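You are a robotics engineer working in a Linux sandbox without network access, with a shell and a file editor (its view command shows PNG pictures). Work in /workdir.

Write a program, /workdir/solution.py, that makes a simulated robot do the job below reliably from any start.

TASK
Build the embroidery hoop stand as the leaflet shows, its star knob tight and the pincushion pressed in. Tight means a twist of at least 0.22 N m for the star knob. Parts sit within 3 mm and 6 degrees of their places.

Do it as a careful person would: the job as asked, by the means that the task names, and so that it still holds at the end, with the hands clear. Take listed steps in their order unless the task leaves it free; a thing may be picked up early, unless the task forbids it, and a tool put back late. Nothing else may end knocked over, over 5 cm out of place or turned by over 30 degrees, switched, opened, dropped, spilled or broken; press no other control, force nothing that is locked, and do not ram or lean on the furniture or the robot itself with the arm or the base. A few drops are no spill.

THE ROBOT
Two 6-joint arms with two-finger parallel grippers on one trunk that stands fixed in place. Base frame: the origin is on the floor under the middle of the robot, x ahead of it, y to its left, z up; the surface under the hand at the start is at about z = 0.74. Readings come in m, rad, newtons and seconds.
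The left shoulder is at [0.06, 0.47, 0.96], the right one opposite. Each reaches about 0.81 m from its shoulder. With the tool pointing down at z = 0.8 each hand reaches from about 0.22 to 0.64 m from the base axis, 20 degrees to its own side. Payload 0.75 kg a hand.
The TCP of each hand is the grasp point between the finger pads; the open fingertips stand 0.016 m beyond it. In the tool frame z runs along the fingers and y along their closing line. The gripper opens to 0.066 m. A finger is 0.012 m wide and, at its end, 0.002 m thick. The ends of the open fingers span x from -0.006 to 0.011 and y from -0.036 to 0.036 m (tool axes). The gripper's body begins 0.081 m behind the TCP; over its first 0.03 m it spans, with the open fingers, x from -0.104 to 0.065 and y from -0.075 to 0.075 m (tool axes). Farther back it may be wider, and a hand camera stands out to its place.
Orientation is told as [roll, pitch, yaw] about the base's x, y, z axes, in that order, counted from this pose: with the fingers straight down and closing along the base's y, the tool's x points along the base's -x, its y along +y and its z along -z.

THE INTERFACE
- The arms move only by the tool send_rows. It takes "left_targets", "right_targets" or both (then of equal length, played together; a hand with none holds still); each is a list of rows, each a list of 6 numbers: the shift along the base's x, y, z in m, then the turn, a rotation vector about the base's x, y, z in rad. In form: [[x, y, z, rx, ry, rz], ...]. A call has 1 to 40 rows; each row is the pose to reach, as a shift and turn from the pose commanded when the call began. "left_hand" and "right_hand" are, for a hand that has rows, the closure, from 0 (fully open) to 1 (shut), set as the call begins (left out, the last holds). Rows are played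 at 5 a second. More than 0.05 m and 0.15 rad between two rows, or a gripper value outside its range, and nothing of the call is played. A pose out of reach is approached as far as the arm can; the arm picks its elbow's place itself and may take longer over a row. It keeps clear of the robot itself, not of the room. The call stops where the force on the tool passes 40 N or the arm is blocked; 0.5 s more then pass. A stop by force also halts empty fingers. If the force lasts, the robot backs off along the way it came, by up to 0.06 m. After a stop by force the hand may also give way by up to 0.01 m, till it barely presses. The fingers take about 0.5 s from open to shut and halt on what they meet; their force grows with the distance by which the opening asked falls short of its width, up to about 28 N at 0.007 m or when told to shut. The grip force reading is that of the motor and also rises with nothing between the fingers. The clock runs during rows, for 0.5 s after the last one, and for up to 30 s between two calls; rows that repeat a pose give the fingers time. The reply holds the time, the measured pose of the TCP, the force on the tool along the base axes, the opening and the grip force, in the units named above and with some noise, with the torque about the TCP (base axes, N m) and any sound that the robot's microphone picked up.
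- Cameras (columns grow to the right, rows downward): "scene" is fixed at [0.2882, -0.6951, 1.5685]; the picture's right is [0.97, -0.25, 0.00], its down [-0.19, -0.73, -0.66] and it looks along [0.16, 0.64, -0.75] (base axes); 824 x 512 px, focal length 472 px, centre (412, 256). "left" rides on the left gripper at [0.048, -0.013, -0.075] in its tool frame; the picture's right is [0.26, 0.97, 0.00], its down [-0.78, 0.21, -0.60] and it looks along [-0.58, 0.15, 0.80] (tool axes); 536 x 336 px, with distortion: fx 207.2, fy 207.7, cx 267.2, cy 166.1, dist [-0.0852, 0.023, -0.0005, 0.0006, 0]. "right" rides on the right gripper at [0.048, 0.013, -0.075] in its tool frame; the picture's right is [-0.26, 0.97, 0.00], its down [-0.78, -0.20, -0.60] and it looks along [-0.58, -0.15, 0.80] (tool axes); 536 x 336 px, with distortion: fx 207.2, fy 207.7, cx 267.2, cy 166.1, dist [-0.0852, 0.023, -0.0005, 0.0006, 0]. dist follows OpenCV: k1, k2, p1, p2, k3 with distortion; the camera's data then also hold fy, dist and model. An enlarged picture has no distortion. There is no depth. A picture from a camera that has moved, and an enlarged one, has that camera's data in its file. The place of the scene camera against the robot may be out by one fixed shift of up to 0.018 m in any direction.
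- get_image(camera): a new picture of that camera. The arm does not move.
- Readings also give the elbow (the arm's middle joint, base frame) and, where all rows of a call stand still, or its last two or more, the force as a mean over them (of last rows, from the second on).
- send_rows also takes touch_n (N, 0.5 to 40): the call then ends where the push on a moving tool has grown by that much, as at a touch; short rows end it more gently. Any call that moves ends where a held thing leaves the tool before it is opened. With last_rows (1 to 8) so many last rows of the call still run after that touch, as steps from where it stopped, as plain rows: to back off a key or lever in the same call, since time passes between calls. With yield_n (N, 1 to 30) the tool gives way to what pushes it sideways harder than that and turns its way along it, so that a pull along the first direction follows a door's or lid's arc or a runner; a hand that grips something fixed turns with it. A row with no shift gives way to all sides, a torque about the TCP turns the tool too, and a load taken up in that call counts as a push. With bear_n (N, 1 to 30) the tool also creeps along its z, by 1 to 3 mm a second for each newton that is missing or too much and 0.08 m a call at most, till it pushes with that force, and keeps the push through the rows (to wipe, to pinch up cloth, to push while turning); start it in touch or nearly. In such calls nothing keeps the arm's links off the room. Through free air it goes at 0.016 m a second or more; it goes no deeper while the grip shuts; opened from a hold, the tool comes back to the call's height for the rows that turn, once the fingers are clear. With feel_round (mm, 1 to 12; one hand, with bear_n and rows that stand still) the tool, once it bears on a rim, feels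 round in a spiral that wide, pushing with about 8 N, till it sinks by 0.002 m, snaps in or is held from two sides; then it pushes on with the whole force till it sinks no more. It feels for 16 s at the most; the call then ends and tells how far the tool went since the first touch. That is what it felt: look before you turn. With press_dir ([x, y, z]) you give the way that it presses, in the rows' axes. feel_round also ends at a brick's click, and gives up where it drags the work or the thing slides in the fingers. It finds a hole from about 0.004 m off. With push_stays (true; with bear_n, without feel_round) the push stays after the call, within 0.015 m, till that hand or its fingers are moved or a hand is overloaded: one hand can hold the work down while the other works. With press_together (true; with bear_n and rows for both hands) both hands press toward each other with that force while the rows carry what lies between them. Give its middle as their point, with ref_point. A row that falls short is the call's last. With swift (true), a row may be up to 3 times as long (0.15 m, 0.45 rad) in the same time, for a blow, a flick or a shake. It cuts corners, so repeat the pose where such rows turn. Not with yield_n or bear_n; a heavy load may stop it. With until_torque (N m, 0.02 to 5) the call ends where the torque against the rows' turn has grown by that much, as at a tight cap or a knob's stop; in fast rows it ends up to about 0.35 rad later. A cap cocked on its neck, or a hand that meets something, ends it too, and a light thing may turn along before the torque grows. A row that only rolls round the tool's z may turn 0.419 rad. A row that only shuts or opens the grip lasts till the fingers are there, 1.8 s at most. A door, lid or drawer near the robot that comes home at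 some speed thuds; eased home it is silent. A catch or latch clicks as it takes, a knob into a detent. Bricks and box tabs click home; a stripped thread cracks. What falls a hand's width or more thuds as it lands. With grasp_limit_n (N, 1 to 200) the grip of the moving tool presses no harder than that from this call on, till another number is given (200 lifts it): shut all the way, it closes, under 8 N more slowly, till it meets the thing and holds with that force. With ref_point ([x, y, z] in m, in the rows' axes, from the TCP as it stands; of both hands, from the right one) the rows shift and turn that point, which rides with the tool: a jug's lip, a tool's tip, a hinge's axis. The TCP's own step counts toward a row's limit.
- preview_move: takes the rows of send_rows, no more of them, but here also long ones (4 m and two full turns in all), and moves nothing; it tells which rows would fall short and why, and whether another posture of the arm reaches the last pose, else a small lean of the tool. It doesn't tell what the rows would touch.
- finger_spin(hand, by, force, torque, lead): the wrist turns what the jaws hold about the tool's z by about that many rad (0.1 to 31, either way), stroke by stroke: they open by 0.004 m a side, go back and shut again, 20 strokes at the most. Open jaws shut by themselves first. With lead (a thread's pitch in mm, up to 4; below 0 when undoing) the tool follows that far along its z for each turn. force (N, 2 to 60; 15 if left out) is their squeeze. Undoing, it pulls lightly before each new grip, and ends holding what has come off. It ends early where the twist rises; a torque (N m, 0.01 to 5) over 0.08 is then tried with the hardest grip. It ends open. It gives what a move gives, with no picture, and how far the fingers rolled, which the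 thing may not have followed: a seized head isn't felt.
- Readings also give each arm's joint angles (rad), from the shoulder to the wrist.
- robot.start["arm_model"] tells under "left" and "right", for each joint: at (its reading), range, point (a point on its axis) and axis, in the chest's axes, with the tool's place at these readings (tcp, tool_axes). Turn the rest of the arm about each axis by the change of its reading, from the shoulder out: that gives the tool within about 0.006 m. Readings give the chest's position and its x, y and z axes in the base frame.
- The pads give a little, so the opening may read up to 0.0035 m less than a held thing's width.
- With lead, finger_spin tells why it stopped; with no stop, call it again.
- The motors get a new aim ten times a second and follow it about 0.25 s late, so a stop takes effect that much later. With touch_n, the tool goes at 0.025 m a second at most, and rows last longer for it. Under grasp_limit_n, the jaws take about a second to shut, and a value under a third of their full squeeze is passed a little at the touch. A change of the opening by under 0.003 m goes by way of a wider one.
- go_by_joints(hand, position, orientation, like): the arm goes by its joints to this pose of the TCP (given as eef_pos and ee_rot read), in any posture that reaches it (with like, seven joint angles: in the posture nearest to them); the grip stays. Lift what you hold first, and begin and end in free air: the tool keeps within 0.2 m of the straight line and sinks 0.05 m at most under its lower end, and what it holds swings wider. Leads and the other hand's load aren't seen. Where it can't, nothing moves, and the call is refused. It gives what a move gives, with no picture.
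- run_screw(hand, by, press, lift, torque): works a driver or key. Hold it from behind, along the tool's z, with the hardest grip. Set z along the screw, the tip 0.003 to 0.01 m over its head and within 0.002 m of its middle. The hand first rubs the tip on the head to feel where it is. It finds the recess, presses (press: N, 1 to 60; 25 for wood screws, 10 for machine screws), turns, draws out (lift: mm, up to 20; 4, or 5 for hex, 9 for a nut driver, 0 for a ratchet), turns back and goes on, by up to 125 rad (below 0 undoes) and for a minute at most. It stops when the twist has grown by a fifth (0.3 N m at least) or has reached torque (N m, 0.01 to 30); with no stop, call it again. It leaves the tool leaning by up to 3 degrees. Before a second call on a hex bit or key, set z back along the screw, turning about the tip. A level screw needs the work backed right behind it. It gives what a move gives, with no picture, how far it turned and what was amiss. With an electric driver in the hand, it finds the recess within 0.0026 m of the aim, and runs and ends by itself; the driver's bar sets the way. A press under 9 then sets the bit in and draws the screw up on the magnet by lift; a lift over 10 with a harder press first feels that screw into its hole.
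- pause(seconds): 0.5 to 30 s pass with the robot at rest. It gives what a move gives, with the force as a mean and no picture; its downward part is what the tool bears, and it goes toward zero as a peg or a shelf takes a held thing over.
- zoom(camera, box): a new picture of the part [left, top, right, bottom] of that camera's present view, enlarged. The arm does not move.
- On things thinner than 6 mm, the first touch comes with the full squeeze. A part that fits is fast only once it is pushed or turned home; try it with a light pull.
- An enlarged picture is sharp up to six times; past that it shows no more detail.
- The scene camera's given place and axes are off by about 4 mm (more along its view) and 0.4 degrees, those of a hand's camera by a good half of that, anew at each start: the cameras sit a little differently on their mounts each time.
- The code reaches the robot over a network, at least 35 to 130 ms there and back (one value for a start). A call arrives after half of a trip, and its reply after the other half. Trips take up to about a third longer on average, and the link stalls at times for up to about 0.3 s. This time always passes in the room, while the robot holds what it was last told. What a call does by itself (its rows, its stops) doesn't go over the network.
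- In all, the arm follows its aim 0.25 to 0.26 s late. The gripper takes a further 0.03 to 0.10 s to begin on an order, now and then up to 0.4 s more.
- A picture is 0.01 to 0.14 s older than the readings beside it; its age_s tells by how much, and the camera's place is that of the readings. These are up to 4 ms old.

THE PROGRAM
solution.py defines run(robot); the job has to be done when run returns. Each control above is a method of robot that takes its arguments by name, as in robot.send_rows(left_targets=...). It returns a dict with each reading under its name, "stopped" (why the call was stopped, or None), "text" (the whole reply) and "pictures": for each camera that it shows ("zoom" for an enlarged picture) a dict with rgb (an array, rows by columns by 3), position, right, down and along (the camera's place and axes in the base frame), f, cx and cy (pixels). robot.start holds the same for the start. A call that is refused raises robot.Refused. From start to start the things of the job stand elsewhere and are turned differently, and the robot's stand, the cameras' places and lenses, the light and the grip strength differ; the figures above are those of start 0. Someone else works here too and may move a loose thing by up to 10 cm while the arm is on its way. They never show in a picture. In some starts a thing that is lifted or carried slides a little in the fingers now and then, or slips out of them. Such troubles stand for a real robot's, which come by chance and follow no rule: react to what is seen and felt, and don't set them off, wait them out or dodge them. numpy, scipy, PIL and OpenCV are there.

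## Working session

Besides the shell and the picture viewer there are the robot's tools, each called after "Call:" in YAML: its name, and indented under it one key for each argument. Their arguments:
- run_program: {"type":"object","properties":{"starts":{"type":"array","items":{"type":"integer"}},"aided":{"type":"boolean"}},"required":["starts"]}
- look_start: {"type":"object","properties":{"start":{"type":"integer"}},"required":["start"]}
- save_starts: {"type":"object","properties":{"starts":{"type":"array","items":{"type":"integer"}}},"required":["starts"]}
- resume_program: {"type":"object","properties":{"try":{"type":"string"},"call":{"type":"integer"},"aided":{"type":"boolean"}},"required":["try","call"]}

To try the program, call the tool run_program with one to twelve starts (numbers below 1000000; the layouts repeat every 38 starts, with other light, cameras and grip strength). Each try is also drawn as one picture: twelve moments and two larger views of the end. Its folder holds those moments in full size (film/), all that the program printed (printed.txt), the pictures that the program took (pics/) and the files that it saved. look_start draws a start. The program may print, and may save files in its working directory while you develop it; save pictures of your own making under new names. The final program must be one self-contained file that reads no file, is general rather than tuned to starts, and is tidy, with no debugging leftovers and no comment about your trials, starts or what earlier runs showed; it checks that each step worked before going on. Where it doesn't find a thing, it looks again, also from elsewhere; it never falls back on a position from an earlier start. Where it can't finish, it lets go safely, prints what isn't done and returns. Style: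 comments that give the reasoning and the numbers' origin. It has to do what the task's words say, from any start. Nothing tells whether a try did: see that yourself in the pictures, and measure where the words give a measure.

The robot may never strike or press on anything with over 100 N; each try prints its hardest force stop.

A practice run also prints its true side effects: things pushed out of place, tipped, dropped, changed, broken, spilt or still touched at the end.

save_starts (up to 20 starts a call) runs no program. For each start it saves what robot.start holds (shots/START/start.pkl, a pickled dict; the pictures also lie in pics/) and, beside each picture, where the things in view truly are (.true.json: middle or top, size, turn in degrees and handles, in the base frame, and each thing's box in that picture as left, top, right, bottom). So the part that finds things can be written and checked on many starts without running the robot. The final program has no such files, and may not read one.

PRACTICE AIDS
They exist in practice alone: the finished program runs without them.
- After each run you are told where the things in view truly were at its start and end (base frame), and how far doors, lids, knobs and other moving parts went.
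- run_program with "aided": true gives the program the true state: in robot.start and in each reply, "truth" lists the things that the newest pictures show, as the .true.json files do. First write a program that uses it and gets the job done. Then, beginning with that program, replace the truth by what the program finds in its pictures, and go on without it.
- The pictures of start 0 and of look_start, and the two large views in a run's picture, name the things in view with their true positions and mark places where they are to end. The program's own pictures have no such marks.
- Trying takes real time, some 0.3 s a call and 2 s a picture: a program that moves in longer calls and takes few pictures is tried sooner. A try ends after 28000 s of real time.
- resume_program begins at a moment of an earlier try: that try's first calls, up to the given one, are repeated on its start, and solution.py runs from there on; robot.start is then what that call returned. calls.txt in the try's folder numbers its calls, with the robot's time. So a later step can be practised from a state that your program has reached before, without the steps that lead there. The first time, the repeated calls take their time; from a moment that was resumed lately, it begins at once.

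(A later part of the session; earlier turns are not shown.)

```bash
cd /workdir; wc -l src/*.py dev/*.py; cat dev/build.sh; cat src/a_geom.py src/b_shape.py
```

```text
    88 src/a_geom.py
   193 src/b_shape.py
   107 src/c_parts.py
   266 src/d_vision.py
   251 src/e_hand.py
   156 src/f_cell.py
   162 src/g_evidence.py
   150 src/h_find.py
   101 src/i_plan.py
   168 src/j_work.py
    51 dev/cal1.py
    23 dev/cal2.py
    29 dev/cal3.py
     9 dev/cal4.py
    55 dev/cal5.py
    40 dev/cal6.py
    37 dev/cal7.py
    13 dev/common.py
    16 dev/det.py
    25 dev/devlib.py
    13 dev/draw.py
    27 dev/e1.py
    19 dev/e2.py
    29 dev/e3.py
    19 dev/e4.py
    22 dev/e5.py
    28 dev/e6.py
    18 dev/e7.py
    21 dev/e8.py
    14 dev/fake.py
    70 dev/lib0.py
    31 dev/models.py
     8 dev/mont.py
     9 dev/plot.py
    13 dev/t.py
    24 dev/t2.py
    30 dev/top.py
  2335 total
#!/bin/sh
# usage: build.sh [dev tail file]; lines marked "#D " are live in dev builds and dropped from the final one
cd /workdir
if [ -n "$1" ]; then cat src/*.py | sed 's/#D //' > solution.py; cat dev/devlib.py dev/$1 >> solution.py; else cat src/*.py | grep -v '#D ' > solution.py; fi
python -m py_compile solution.py && rm -rf __pycache__; date +%T
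import functools
import itertools

import cv2
import numpy as np
from scipy.spatial import ConvexHull
from scipy.spatial.transform import Rotation

MM = 1e-3
DEG = np.pi / 180
TABLE_Z = 0.74  # given with the robot
EX, EY, EZ = np.eye(3)


# ---------------------------------------------------------------- poses

def turn(vector):
    return cv2.Rodrigues(np.asarray(vector, float))[0]


def turn_of(R):
    return Rotation.from_matrix(R).as_rotvec()


def pose(R=np.eye(3), at=(0, 0, 0)):
    T = np.eye(4)
    T[:3, :3], T[:3, 3] = R, at
    return T


def upright(at, yaw=0.0):
    return pose(turn(EZ * yaw), at)


def inverse(T):
    return pose(T[:3, :3].T, -T[:3, :3].T @ T[:3, 3])


def carry(T, points):
    return np.asarray(points) @ T[:3, :3].T + T[:3, 3]


def shifted(T, by):
    return pose(T[:3, :3], T[:3, 3] + by)


def nudged(T, twist):
    """T shifted by twist[:3] and turned about its own origin by twist[3:]."""
    return pose(turn(twist[3:]) @ T[:3, :3], T[:3, 3] + twist[:3])


def twist_between(A, B):
    """The twist with nudged(A, twist) == B."""
    return np.r_[B[:3, 3] - A[:3, 3], turn_of(B[:3, :3] @ A[:3, :3].T)]


def length(v):
    return np.linalg.norm(v, axis=-1)


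def unit(v):
    return v / np.maximum(length(v), 1e-12)[..., None]


def swing(a, b):
    """The smallest rotation that takes the direction a to the direction b."""
    axis = np.cross(a, b)
    if length(axis) < 1e-9:
        axis = np.cross(a, np.eye(3)[np.argmin(np.abs(a))]) * 1e-9
    return turn(unit(axis) * np.arctan2(length(axis), a @ b))


def tilt_of(T):
    return np.arccos(np.clip(T[2, 2], -1, 1))


def yaw_of(T):
    return np.arctan2(T[1, 0], T[0, 0])


def heading(angle):
    return np.stack([np.cos(angle), np.sin(angle), 0 * angle], -1)


def grid(*axes):
    return np.stack(np.meshgrid(*axes, indexing="ij"), -1).reshape(-1, len(axes))


# ---------------------------------------------------------------- shapes

class Shape:
    """A solid made of convex pieces (given in mm), with points along its edges.

    The distance function tells what hides what and what would touch what; the
    edge points are what is looked for in the pictures.
    """

    def __init__(self, spacing):
        self.spacing = spacing * MM
        self.solids, self.holes, self.paints = [], [], []
        self._sharp, self._round, self._skin = [], [np.zeros((0, 12))], []

    def _between(self, a, b):
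        n = max(1, int(length(b - a) / self.spacing + 0.47))
        return a + (b - a) * ((np.arange(n) + 0.5) / n)[:, None]

    def _add(self, distance, paint):
        if paint is None:
            self.holes.append(distance)
        else:
            self.solids.append(distance)
            self.paints.append(paint)
        return self

    def hull(self, corners, paint):
        """The convex hull of the corners; without a paint it is cut away."""
        corners = np.asarray(corners, float) * MM
        hull = ConvexHull(corners)
        planes = hull.equations
        for i, (face, neighbours) in enumerate(zip(hull.simplices, hull.neighbors)):
            for k, j in enumerate(neighbours):
                if i < j and planes[i, :3] @ planes[j, :3] < 0.99:
                    a, b = corners[np.delete(face, k)]
                    self._sharp += [np.r_[p, unit(b - a)] for p in self._between(a, b)]
        planes = np.unique(planes.round(9), axis=0)
        return self._add(lambda P: (planes[:, :3] @ P.T + planes[:, 3:]).max(0), paint)

    def box(self, x, y, z, paint):
        return self.hull(list(itertools.product(x, y, z)), paint)

    def lathe(self, profile, paint, at=(0, 0), lobes=0.0, smooth=False):
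        """A convex, anticlockwise (radius, height) profile turned about a vertical axis.

        lobes is the depth of a five-fold wave in the radius; a smooth profile
        has no corners to be seen.
        """
        profile, lobes = np.asarray(profile, float) * MM, lobes * MM
        centre = np.r_[at, 0] * MM
        ends = np.roll(profile, -1, 0)
        normals = unit(ends - profile)[:, ::-1] * [1, -1]
        real = (profile[:, 0] > 0) | (ends[:, 0] > 0)

        def ring(r, z, angle):
            wave = lobes * np.cos(5 * angle)
            along = (r + wave)[:, None] * heading(angle + np.pi / 2) \
                - (5 * lobes * np.sin(5 * angle))[:, None] * heading(angle)
            return centre + (r + wave)[:, None] * heading(angle) + z * EZ, unit(along)

        # A curved face shows an edge only where it turns away from the eye. Keep
        # the seams between its facets, with the normals to either side.
        for k in np.flatnonzero(profile[:, 0] > 0):
            angles = np.linspace(0, 2 * np.pi, max(14, int(2 * np.pi * profile[k, 0] / self.spacing)), endpoint=False)
            if smooth:
                sides = [nr * heading(angles) + nz * EZ for nr, nz in normals[[k - 1, k]]]
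                self._round.append(np.hstack([*ring(*profile[k], angles), *sides]))
            else:
                self._sharp += list(np.hstack(ring(*profile[k], angles)))
        seams = np.arange(72) * 5 * DEG
        for a, b in zip(profile[real], ends[real]):
            dr, dz = unit(b - a)
            for r, z in self._between(a, b) if abs(dz) > 1e-6 else []:
                sides = [unit(np.cross(ring(r, z, angle)[1], dr * heading(angle) + dz * EZ))
                         for angle in (seams - 2.5 * DEG, seams + 2.5 * DEG)]
                self._round.append(np.hstack([ring(r, z, seams)[0], dr * heading(seams) + dz * EZ, *sides]))
        normals, offsets = normals[real], (normals * profile).sum(1)[real, None]

        def distance(P):
            x, y = P[:, 0] - centre[0], P[:, 1] - centre[1]
            r = np.sqrt(x * x + y * y) - (lobes * np.cos(5 * np.arctan2(y, x)) if lobes else 0)
            return (normals[:, :1] * r + normals[:, 1:] * P[:, 2] - offsets).max(0)

        return self._add(distance, paint)

    def rod(self, r, z0, z1, paint, at=(0, 0), bore=0.0, bevel=(0, 0)):
        """A cylinder or tube, with bevels at its lower and upper outer edge."""
        low = [(r - bevel[0], z0), (r, z0 + bevel[0])] if bevel[0] else [(r, z0)]
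        high = [(r, z1 - bevel[1]), (r - bevel[1], z1)] if bevel[1] else [(r, z1)]
        return self.lathe([(bore, z0)] + low + high + [(bore, z1)], paint, at)

    def distance(self, P):
        """Signed distance of points from the surface (a lower bound near corners)."""
        d = np.min([solid(P) for solid in self.solids], 0)
        for hole in self.holes:
            d = np.maximum(d, -hole(P))
        return d

    def done(self):
        """Drop the edges that are buried or cut away, by probing all round each."""
        sharp = np.array(self._sharp)
        P, along = sharp[:, :3], sharp[:, 3:]
        u = unit(np.cross(along, [0.31, 0.52, 0.79]))
        angle = (np.arange(24) + 0.5) * 15 * DEG
        probes = np.cos(angle)[:, None, None] * u + np.sin(angle)[:, None, None] * np.cross(along, u)
        free = self.distance((P + 0.15 * MM * probes).reshape(-1, 3)).reshape(24, -1) > 0
        count = free.sum(0)
        keep = (count > 2) & (count < 22) & (np.abs(count - 12) > 1)
        self.sharp = np.hstack([P, along, unit((probes * free[..., None]).sum(0))])[keep]
        seams = np.vstack(self._round)
        out = unit(seams[:, 6:9] + seams[:, 9:])
        keep = (self.distance(seams[:, :3] + 0.1 * MM * out) > 0) \
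            & (self.distance(seams[:, :3] - 0.1 * MM * out) < 0)
        self.seams = np.hstack([seams[:, :6], out, seams[:, 6:]])[keep]
        points = np.vstack([self.sharp[:, :3], self.seams[:, :3]])
        self.low, self.high = points.min(0), points.max(0)
        self.centre = (self.low + self.high) / 2
        self.radius = length(points - self.centre).max()
        self.points = points[np.unique((points / (4 * MM)).round(), axis=0, return_index=True)[1]]
        return self

    def sketch(self):
        """A few edge points with their tangents, the main paint, and 32 points each within and just round the shape."""
        rng = np.random.default_rng(0)
        lines = np.vstack([self.sharp[:, :6], rng.permutation(self.seams[:, :6])[::24]])
        gap = 3 * MM + 0.03 * self.radius
        points = rng.uniform(self.low - gap * np.array([2, 2, 0]), self.high + gap * np.array([2, 2, 0]), (6000, 3))
        distance = self.distance(points)
        inside = points[distance < -1.2 * MM]
        paints = np.array(self.paints)[np.argmin([solid(inside) for solid in self.solids], 0)]
        paint = max(self.paints, key=lambda paint: inside[paints == paint, 2].sum())  # what is on top shows most
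        spots = np.vstack([inside[paints == paint][:32], points[(distance > gap) & (distance < 2 * gap)][:32]])
        return lines[np.linspace(0, len(lines) - 1, 64).astype(int)], paint, spots

    def edges(self, eye):
        """Rows of (point, tangent, outward, is outline) for the edges that face the eye."""
        to_eye = unit(eye - self.sharp[:, :3]) * 0.2 * MM
        facing = self.distance(self.sharp[:, :3] + to_eye) > 0
        outline = self.distance(self.sharp[:, :3] - to_eye) > 0
        to_eye = eye - self.seams[:, :3]
        limb = (to_eye * self.seams[:, 9:12]).sum(1) * (to_eye * self.seams[:, 12:]).sum(1) < 0
        return np.vstack([np.c_[self.sharp, outline][facing], np.c_[self.seams[limb, :9], np.ones(limb.sum())]])

    def hides(self, P, eye, margin=0.0):
        """Which of the points are hidden from the eye by this shape grown by margin."""
        way, far = unit(eye - P), length(eye - P)
        slope = np.where(np.abs(way) < 1e-9, 1e-9, way)
        a, b = (self.low - margin - P) / slope, (self.high + margin - P) / slope
        t = np.maximum(np.minimum(a, b).max(1), 0.3 * MM)
        end = np.minimum(np.maximum(a, b).min(1), far - 20 * MM)
        hidden = np.zeros(len(P), bool)
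        live = np.flatnonzero(t < end)
        for step in range(40):
            if not len(live):
                break
            d = self.distance(P[live] + t[live, None] * way[live]) - margin
            hidden[live[d < 0]] = True
            t[live] += np.maximum(d, (0.5 + 0.15 * step) * MM)
            live = live[(d >= 0) & (t[live] < end[live])]
        return hidden


class Body:
    """Something with a pose in its parent's frame, or in the room's if it has none."""

    def __init__(self, name, shape=None, local=np.eye(4), parent=None, margin=0.0):
        self.name, self.shape, self.local, self.parent = name, shape, local, parent
        self.margin = margin  # how much larger than its shape it may look

    @property
    def T(self):
        return self.local if self.parent is None else self.parent.T @ self.local

    @property
    def centre(self):
        return carry(self.T, self.shape.centre)

    @property
    def points(self):
        return carry(self.T, self.shape.points)

    def chain(self):
        return [self] + (self.parent.chain() if self.parent else [])

    def attach(self, parent):
        T = self.T
        self.parent, self.local = parent, T if parent is None else inverse(parent.T) @ T

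    def distance(self, P):
        return self.shape.distance(carry(inverse(self.T), P))
```

```bash
cd /workdir; cat src/c_parts.py src/d_vision.py
```

```text
# ---------------------------------------------------------------- the kit and the gripper
# All sizes are in mm, measured from enlarged pictures. A part's origin is the
# middle of its underside, with z up as it sits in the finished stand.

POST, PIN, SOCKET = (-35, 0), (83, 42), (82, -38)  # places on the base
LEG_CIRCLE = 60  # radius on which the four legs stand
SLABS = {"board": 16, "base": 24}  # what other things can lie on, and how high
TENONS = {"leg": 11, "pincushion": 10}  # what can stand in a hole, and how deep
HOMES = {"leg": [(x, -60) for x in (-90, -30, 30, 90)], "pincushion": [(0, 55)]}  # those holes, in one of the boards


def base_shape():
    return (Shape(3).box((-115, 115), (-75, 75), (2.6, 24), "wood")  # the slab stands on low feet
            .box((-44, -26), (-6, 6), (24, 71.2), "steel")
            .box((-43, -27), (-5, 5), (71.2, 73), "steel")
            .rod(3.85, 73, 91.2, "steel", at=POST, bevel=(0, 1))
            .rod(2.7, 24, 54, "brass", at=PIN, bevel=(0, 1))
            .rod(6.5, 12, 24, None, at=SOCKET).done())


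def cross_arm_shape(paint, notch, web, slot):
    shape = Shape(2.5).box((-76, 76), (-16, 16), (0, 14), paint).box((-16.45, 16.45), (-16, 16), notch, None)
    shape.box((-slot[0], slot[0]), (-slot[1], slot[1]), web, None)
    for x in (-LEG_CIRCLE, LEG_CIRCLE):
        shape.rod(4.3, 0, 14, None, at=(x, 0))
    return shape.done()


def inner_hoop_shape():
    shape = Shape(3).rod(76, 3, 17, "wood", bore=69, bevel=(0, 1.5)).rod(80.5, 0, 3, "wood", bore=69)
    for k in (1, -1):
        shape.box((50 * k, 72 * k), (-10, 10), (0, 12), "wood").rod(4.7, 0, 12, None, at=(k * LEG_CIRCLE, 0))
        shape.box((-10, 10), (50 * k, 72 * k), (0, 12), "wood").rod(4.7, 0, 12, None, at=(0, k * LEG_CIRCLE))
    return shape.done()


def outer_hoop_shape():
    shape = Shape(3).rod(83, 0, 13.7, "dark", bore=76.8)
    for k in (1, -1):
        shape.box((5.2 * k, 10.8 * k), (-94, -81), (2.3, 11.5), "brass")
    thumb_screw = [(x, -89.7 + 4.5 * np.cos(a), 7 + 4.5 * np.sin(a))
                   for x in (-24, -14) for a in np.arange(6) * 60 * DEG]
    return shape.hull(thumb_screw, "brass").done()


def knob_shape():
    return (Shape(1.5).lathe([(0, 8), (18, 8), (18, 22), (0, 22)], "black", lobes=1.3)
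            .rod(18.6, 7, 8, "black").rod(9, 0, 7, "black").done())


def cushion_shape():
    dome = [(0, 23), (18.5, 23), (19.8, 25), (20.2, 27), (19.7, 30), (18.2, 33), (16.3, 36), (14, 38.7),
            (11.5, 40.7), (8, 42.2), (4, 42.9), (0, 43)]
    return (Shape(2).rod(6.3, 0, 10, "wood", bevel=(1, 0)).rod(20, 10, 23, "wood", bevel=(0.4, 0.4))
            .lathe(dome, "red", smooth=True).done())


def spool_shape():
    return (Shape(1.5).rod(12.7, 0, 3, "wood", bore=3.3, bevel=(0.4, 0.4)).rod(10, 3, 37, "rose", bore=3.3)
            .rod(12, 4, 36, "rose", bore=3.3).rod(12.7, 37, 40, "wood", bore=3.3, bevel=(0.4, 0.4)).done())


def leg_shape():
    return (Shape(1.5).rod(4, 0, 11, "wood", bevel=(1, 0)).rod(7, 11, 82, "wood")
            .rod(4, 82, 92, "wood", bevel=(0, 1)).done())


SHAPES = {
    "base": base_shape(),
    "board": Shape(5).box((-120, 120), (-150, 150), (0, 16), "green").done(),
    "spool": spool_shape(),
    "pincushion": cushion_shape(),
    "column": Shape(2).rod(20.3, 0, 36, "dark", bore=11, bevel=(0.6, 0.6)).done(),
    "dark arm": cross_arm_shape("dark", notch=(7, 14), web=(0, 7), slot=(9.45, 6.45)),
    "pale arm": cross_arm_shape("wood", notch=(0, 7), web=(7, 14), slot=(6.45, 9.45)),
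    "washer": Shape(1.5).rod(13.6, 0, 6, "brass", bore=4.25, bevel=(0.6, 0.6)).done(),
    "knob": knob_shape(),
    "leg": leg_shape(),
    "inner hoop": inner_hoop_shape(),
    "outer hoop": outer_hoop_shape(),
}


def finger_shape(side, sections):
    """A piece of a finger, in the tool's axes, from sections (z, x from, x to, y from, y to)."""
    corners = [(x, side * y, z) for z, x0, x1, y0, y1 in sections for x in (x0, x1) for y in (y0, y1)]
    return Shape(2).hull(corners, "black")


FINGER = [(16, -1.27, 8.27, 0, 2), (-15, -11.6, 15.15, 2.65, 13.5), (-35, -18, 20, 4, 22),
          (-42, -21, 28, 5, 24), (-52, -22, 28, 5, 25), (-58, -17, 21, 6, 25), (-72, -17, 21, 6, 25)]
FINGER_PIECES = {side: [finger_shape(side, FINGER[a:b]).done() for a, b in ((0, 2), (1, 3), (2, 6), (5, 7))]
                 for side in (1, -1)}


def palm_shape():
    shape = Shape(6).box((-18, 23), (-75, 75), (-93, -71), "black").box((-24, 26), (-75, 75), (-98, -93), "black")
    shape.box((-36, 33), (-35, 35), (-215, -90), "black")
    camera, bracket = [(23, -83), (49, -94), (64, -83), (55, -72)], [(-100, -97), (-111, -119), (-68, -140), (-36, -125)]
    for outline, half_width in ((camera, 24), (bracket, 30)):
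        shape.hull([(x, y, z) for x, z in outline for y in (-half_width, half_width)], "black")
    return shape.done()


PALM = palm_shape()


# ---------------------------------------------------------------- fitting shapes to pictures

FAINT = 0.02  # grain and noise have slopes of about 0.01 a pixel, real edges of 0.03 and more


def camera_pose(picture):
    axes = np.column_stack([picture["right"], picture["down"], picture["along"]])
    u, _, vt = np.linalg.svd(axes)
    return pose(u @ vt, picture["position"])


def sample(image, uv):
    """Bilinear values at (rows, columns, 2) places; pixel centres lie at half numbers."""
    uv = (uv - 0.5).astype(np.float32)
    return cv2.remap(image, uv[..., 0], uv[..., 1], cv2.INTER_LINEAR, borderMode=cv2.BORDER_CONSTANT)


class View:
    """An enlarged (so undistorted) picture and the camera body that took it."""

    # Log brightness and two log colour ratios. The ratios count more, as shadows
    # and wood grain hardly change them.
    CHANNELS = np.array([[1 / 3, 1 / 3, 1 / 3], [1.3, -1.3, 0], [0, 1.0, -1.0]], np.float32)

    def __init__(self, picture, camera):
        self.rgb, self.camera = picture["rgb"], camera
        self.f, self.c = picture["f"], np.array([picture["cx"], picture["cy"]])
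        self.size = np.array(self.rgb.shape[1::-1])
        self.image = cv2.transform(np.log(self.rgb.astype(np.float32) + 30), self.CHANNELS)
        self.covered = np.zeros(self.rgb.shape[:2], np.uint8)  # where the robot is in the way
        self._slopes, self._fields = {}, []

    def slopes(self, level):
        """The picture's gradient across and down, at 1 / 2**level of its size."""
        if level not in self._slopes:
            w, h = self.size >> level
            image = cv2.resize(self.image[:h << level, :w << level], (w, h), interpolation=cv2.INTER_AREA)
            image = cv2.GaussianBlur(image, (0, 0), 0.6 if level else 0.9)
            self._slopes[level] = [cv2.Sobel(image, -1, dx, 1 - dx, scale=1 / 8) for dx in (1, 0)]
        return self._slopes[level]

    def field(self, level):
        """Edge directions (as doubled angles), smeared over about 2**level pixels."""
        if not self._fields:
            gx, gy = self.slopes(0)
            power = (gx * gx + gy * gy).sum(2, keepdims=True)
            doubled = np.dstack([(gx * gx - gy * gy).sum(2), 2 * (gx * gy).sum(2)])
            self._fields.append(doubled * power / (power ** 2 + FAINT ** 4))
            self._fields[0][self.covered > 0] = 0
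        while len(self._fields) <= level:
            w, h = self.size >> len(self._fields)
            blurred = cv2.GaussianBlur(self._fields[-1], (0, 0), 1.4)[:2 * h, :2 * w]
            self._fields.append(1.6 * cv2.resize(blurred, (w, h), interpolation=cv2.INTER_AREA))
        return self._fields[level]

    def agreement(self, uv, normal, blur):
        """How well edges with these normals agree with the picture within blur pixels of uv."""
        level = int(np.clip(np.log2(blur) + 0.5, 0, 5))
        found = sample(self.field(level), uv / 2 ** level)
        nx, ny = normal[..., 0], normal[..., 1]
        return np.clip(found[..., 0] * (nx * nx - ny * ny) + found[..., 1] * 2 * nx * ny, -0.3, 1)

    @property
    def eye(self):
        return self.camera.T[:3, 3]

    def project(self, P):
        Q = carry(inverse(self.camera.T), P)
        depth = np.maximum(Q[..., 2], 1 * MM)
        return self.c + self.f * Q[..., :2] / depth[..., None], depth

    def holds(self, uv):
        inside = np.clip(uv, 3, self.size - 3)
        return (uv == inside).all(-1) & (self.covered[inside[..., 1].astype(int), inside[..., 0].astype(int)] == 0)

    def cover(self, points):
        """Disregard the part of the picture that the points span."""
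        uv, depth = self.project(points)
        uv = uv[depth > 5 * MM].clip(-1e4, 1e4).astype(np.int32)
        if len(uv) > 2:
            outline = cv2.convexHull(uv)
            cv2.fillConvexPoly(self.covered, outline, 1)
            cv2.polylines(self.covered, [outline], True, 1, 14)


def hidden_from(eye, P, blockers):
    hidden = np.zeros(len(P), bool)
    sights = unit(P - eye)
    for body in blockers:
        back = inverse(body.T)
        to_body = body.centre - eye
        near = to_body @ to_body - (sights @ to_body) ** 2 < (body.shape.radius + body.margin) ** 2
        live = np.flatnonzero(near & ~hidden)
        if len(live):
            hidden[live] = body.shape.hides(carry(back, P[live]), carry(back, eye), body.margin)
    return hidden


class Trace:
    """The visible edge points of one body in one view, and the edges found near them."""

    def __init__(self, view, body, blockers):
        self.view, self.body = view, body
        T = body.T
        eye = carry(inverse(T), view.eye)
        edges = body.shape.edges(eye)
        edges = edges[view.holds(view.project(carry(T, edges[:, :3]))[0])]
        starts = edges[:, :3] + 0.2 * MM * edges[:, 6:9]
        blockers = [b for b in blockers if b is not body and b is not view.camera.parent]
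        self.edges = edges[~body.shape.hides(starts, eye) & ~hidden_from(view.eye, carry(T, starts), blockers)]
        self.locate()

    def locate(self):
        view, T = self.view, self.body.T
        self.uv, depth = view.project(carry(T, self.edges[:, :3]))
        along = view.project(carry(T, self.edges[:, :3] + 0.1 * MM * self.edges[:, 3:6]))[0] - self.uv
        self.normal = unit(along)[:, ::-1] * [1, -1]
        self.scale = view.f / depth
        # Points closer together than 6 px tell nothing new, and inner creases
        # are fainter and less sharply placed than outlines.
        spacing = length(along) * self.body.shape.spacing / (0.1 * MM)
        self.share = np.minimum(spacing / 6, 1) * np.where(self.edges[:, 9] > 0, 1, 0.4)

    def look(self, reach):
        """Find the edges in the picture within reach (m) across each point."""
        view = self.view
        self.locate()
        self.reach = np.maximum(reach * self.scale, 2.5)
        level = int(np.clip(np.log2(np.median(self.reach) / 5), 0, 3))
        n = min(int(self.reach.max()) >> level, 16) + 2
        steps = np.arange(-n, n + 1)
        places = self.uv[:, None] / 2 ** level + steps[:, None] * self.normal[:, None]
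        gx, gy = (sample(g, places) for g in view.slopes(level))
        nx, ny = self.normal.T[..., None, None]
        slope = length(gx * nx + gy * ny)
        before, here, after = slope[:, :-2], slope[:, 1:-1], slope[:, 2:]
        clear = np.maximum(here - 1.2 * length(gx * ny - gy * nx)[:, 1:-1], 0)
        peak = (here > before) & (here >= after)
        # Sharpening leaves faint echoes beside a strong edge.
        floor = np.maximum(FAINT, 0.35 * clear.max(1, keepdims=True))
        self.strength = peak * clear ** 2 / (clear ** 2 + floor ** 2)
        fine = 0.5 * (after - before) / np.maximum(2 * here - before - after, 1e-9)
        self.offset = (steps[1:-1] + np.clip(fine, -0.5, 0.5)) * 2 ** level

    def match(self, tightness):
        """Points in the room, their distance (px) from the likeliest edge, and its credit."""
        P = carry(self.body.T, self.edges[:, :3])
        moved = ((self.view.project(P)[0] - self.uv) * self.normal).sum(1)
        gap = self.offset - moved[:, None]
        width = np.maximum(self.reach * tightness, 1.0)[:, None]
        credit = self.strength * np.exp(-0.5 * (gap / width) ** 2)
        best = np.arange(len(P)), credit.argmax(1)
        return P, gap[best], credit[best]

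    def pull(self, P):
        """How a shift of each point in the room moves it across its edge (px per m)."""
        C = self.view.camera.T
        Q = carry(inverse(C), P)
        inward = -(self.normal * Q[:, :2]).sum(1) / Q[:, 2]
        return (np.c_[self.normal, inward] * (self.view.f / Q[:, 2:])) @ C[:3, :3].T


def spread(shift, tilt, yaw=None, height=None):
    """Standard deviations (mm, degrees) of a pose as a twist."""
    return np.r_[np.array([shift, shift, shift if height is None else height]) * MM,
                 np.array([tilt, tilt, tilt if yaw is None else yaw]) * DEG]


def lying(shift, yaw):
    """The spread of something that can only slide on what it lies on."""
    return spread(shift, 0.03, yaw, 0.05)


class Fit:
    """Moves the free bodies until the seen bodies' edges lie on those in the pictures.

    free maps each body that may move (a part, a hand, a camera) to the spread of
    its pose, in its parent's axes; reaches are the search widths (mm), coarse to
    fine. Afterwards support() tells how well each body was borne out.
    """

    def __init__(self, views, seen, free, blockers=(), reaches=(5, 2.5, 1.2, 0.6), priors=None):
        self.free = free
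        self.priors = {body: body.local for body in free} | (priors or {})
        self.slot = {body: list(range(6 * i, 6 * i + 6)) for i, body in enumerate(free)}
        for i, reach in enumerate(reaches):
            if i == 0 or i == len(reaches) - 2:
                traces = [Trace(view, body, blockers) for view in views for body in seen]
                self.traces = [trace for trace in traces if len(trace.edges) > 3]
            for trace in self.traces:
                trace.look(reach * MM)
            for tightness in (0.7, 0.45, 0.3) if free else ():
                self._step(tightness)

    def _step(self, tightness):
        stiffness = 1 / np.concatenate(list(self.free.values())) ** 2
        self.information = np.diag(stiffness)
        drive = stiffness * np.concatenate([twist_between(b.local, self.priors[b]) for b in self.free])
        for trace in self.traces:
            P, gap, credit = trace.match(tightness)
            pull = trace.pull(P)
            columns, J = [], [np.zeros((len(P), 0))]
            seen, seeing = trace.body.chain(), trace.view.camera.chain()
            for body in self.free:
                sign = (body in seen) - (body in seeing)
                if sign:
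                    axes = sign * (body.parent.T[:3, :3] if body.parent else np.eye(3))
                    columns += self.slot[body]
                    J += [pull @ axes, np.cross(P - body.T[:3, 3], pull) @ axes]
            J = np.hstack(J)
            # An edge is good to 0.4 px and a model to 0.1 mm, and neighbours err alike,
            # so about six points count as one measurement.
            variance = 6 * (0.4 ** 2 + (0.1 * MM * trace.scale) ** 2 + (0.15 * trace.reach * tightness) ** 2)
            weight = trace.share * credit / variance
            self.information[np.ix_(columns, columns)] += J.T @ (J * weight[:, None])
            drive[columns] += J.T @ (gap * weight)
        step = np.linalg.solve(self.information, drive)
        for body in self.free:
            body.local = nudged(body.local, step[self.slot[body]])

    def support(self, *bodies, view=None):
        """(share of the bodies' visible edges that was found, how many points that is)."""
        found = total = 0.0
        for trace in self.traces:
            if trace.body in bodies and view in (None, trace.view):
                found += trace.share @ trace.match(0.6)[2]
                total += trace.share.sum()
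        return found / max(total, 1.0), found

    def covariance(self, body):
        return np.linalg.inv(self.information)[np.ix_(self.slot[body], self.slot[body])]


def search(views, seen, body, sigma, blockers=(), blurs=(3, 3, 1.5, 1.5, 0.8)):
    """Move one body to where the seen edges agree best with the pictures.

    Fit only finds the nearest agreement; this tries poses all over the spread
    sigma and breeds the best of them, looking ever more sharply (blurs, mm).
    """
    axes = body.parent.T[:3, :3] if body.parent else np.eye(3)
    groups = []
    for view, other in itertools.product(views, seen):
        sign = (body in other.chain()) - (body in view.camera.chain())
        trace = Trace(view, other, blockers) if sign else None
        if trace and len(trace.edges) > 3:
            every = len(trace.edges) // 120 + 1
            P = carry(other.T, trace.edges[::every, :3])
            motions = [np.broadcast_to(a, P.shape) for a in axes.T] + [np.cross(a, P - body.T[:3, 3]) for a in axes.T]
            uv = trace.uv[::every]
            J = np.array([(view.project(P + sign * 1e-5 * m)[0] - uv).ravel() * 1e5 for m in motions])
            groups.append((view, uv, J, trace.normal[::every], trace.share[::every] * every, np.median(trace.scale)))
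    if not groups:
        return
    total = sum(group[4].sum() for group in groups)
    rng = np.random.default_rng(0)
    tries = rng.normal(size=(2500, 6)) * rng.uniform(0, 1.3, (2500, 1))
    for blur in blurs:
        merit = sum(view.agreement(uv + (tries * sigma @ J).reshape(len(tries), -1, 2), normal, blur * MM * scale)
                    @ share for view, uv, J, normal, share, scale in groups) / total
        best = tries[np.argsort(0.003 * (tries ** 2).sum(1) - merit)[:40]]
        a, b, c = rng.integers(len(best), size=(3, 800))
        size = rng.uniform(0, 0.6, (800, 1))
        tries = np.vstack([best, best[a] + size * (best[b] - best[c] + 0.15 * blur * rng.normal(size=(800, 6)))])
    body.local = nudged(body.local, best[0] * sigma)
```

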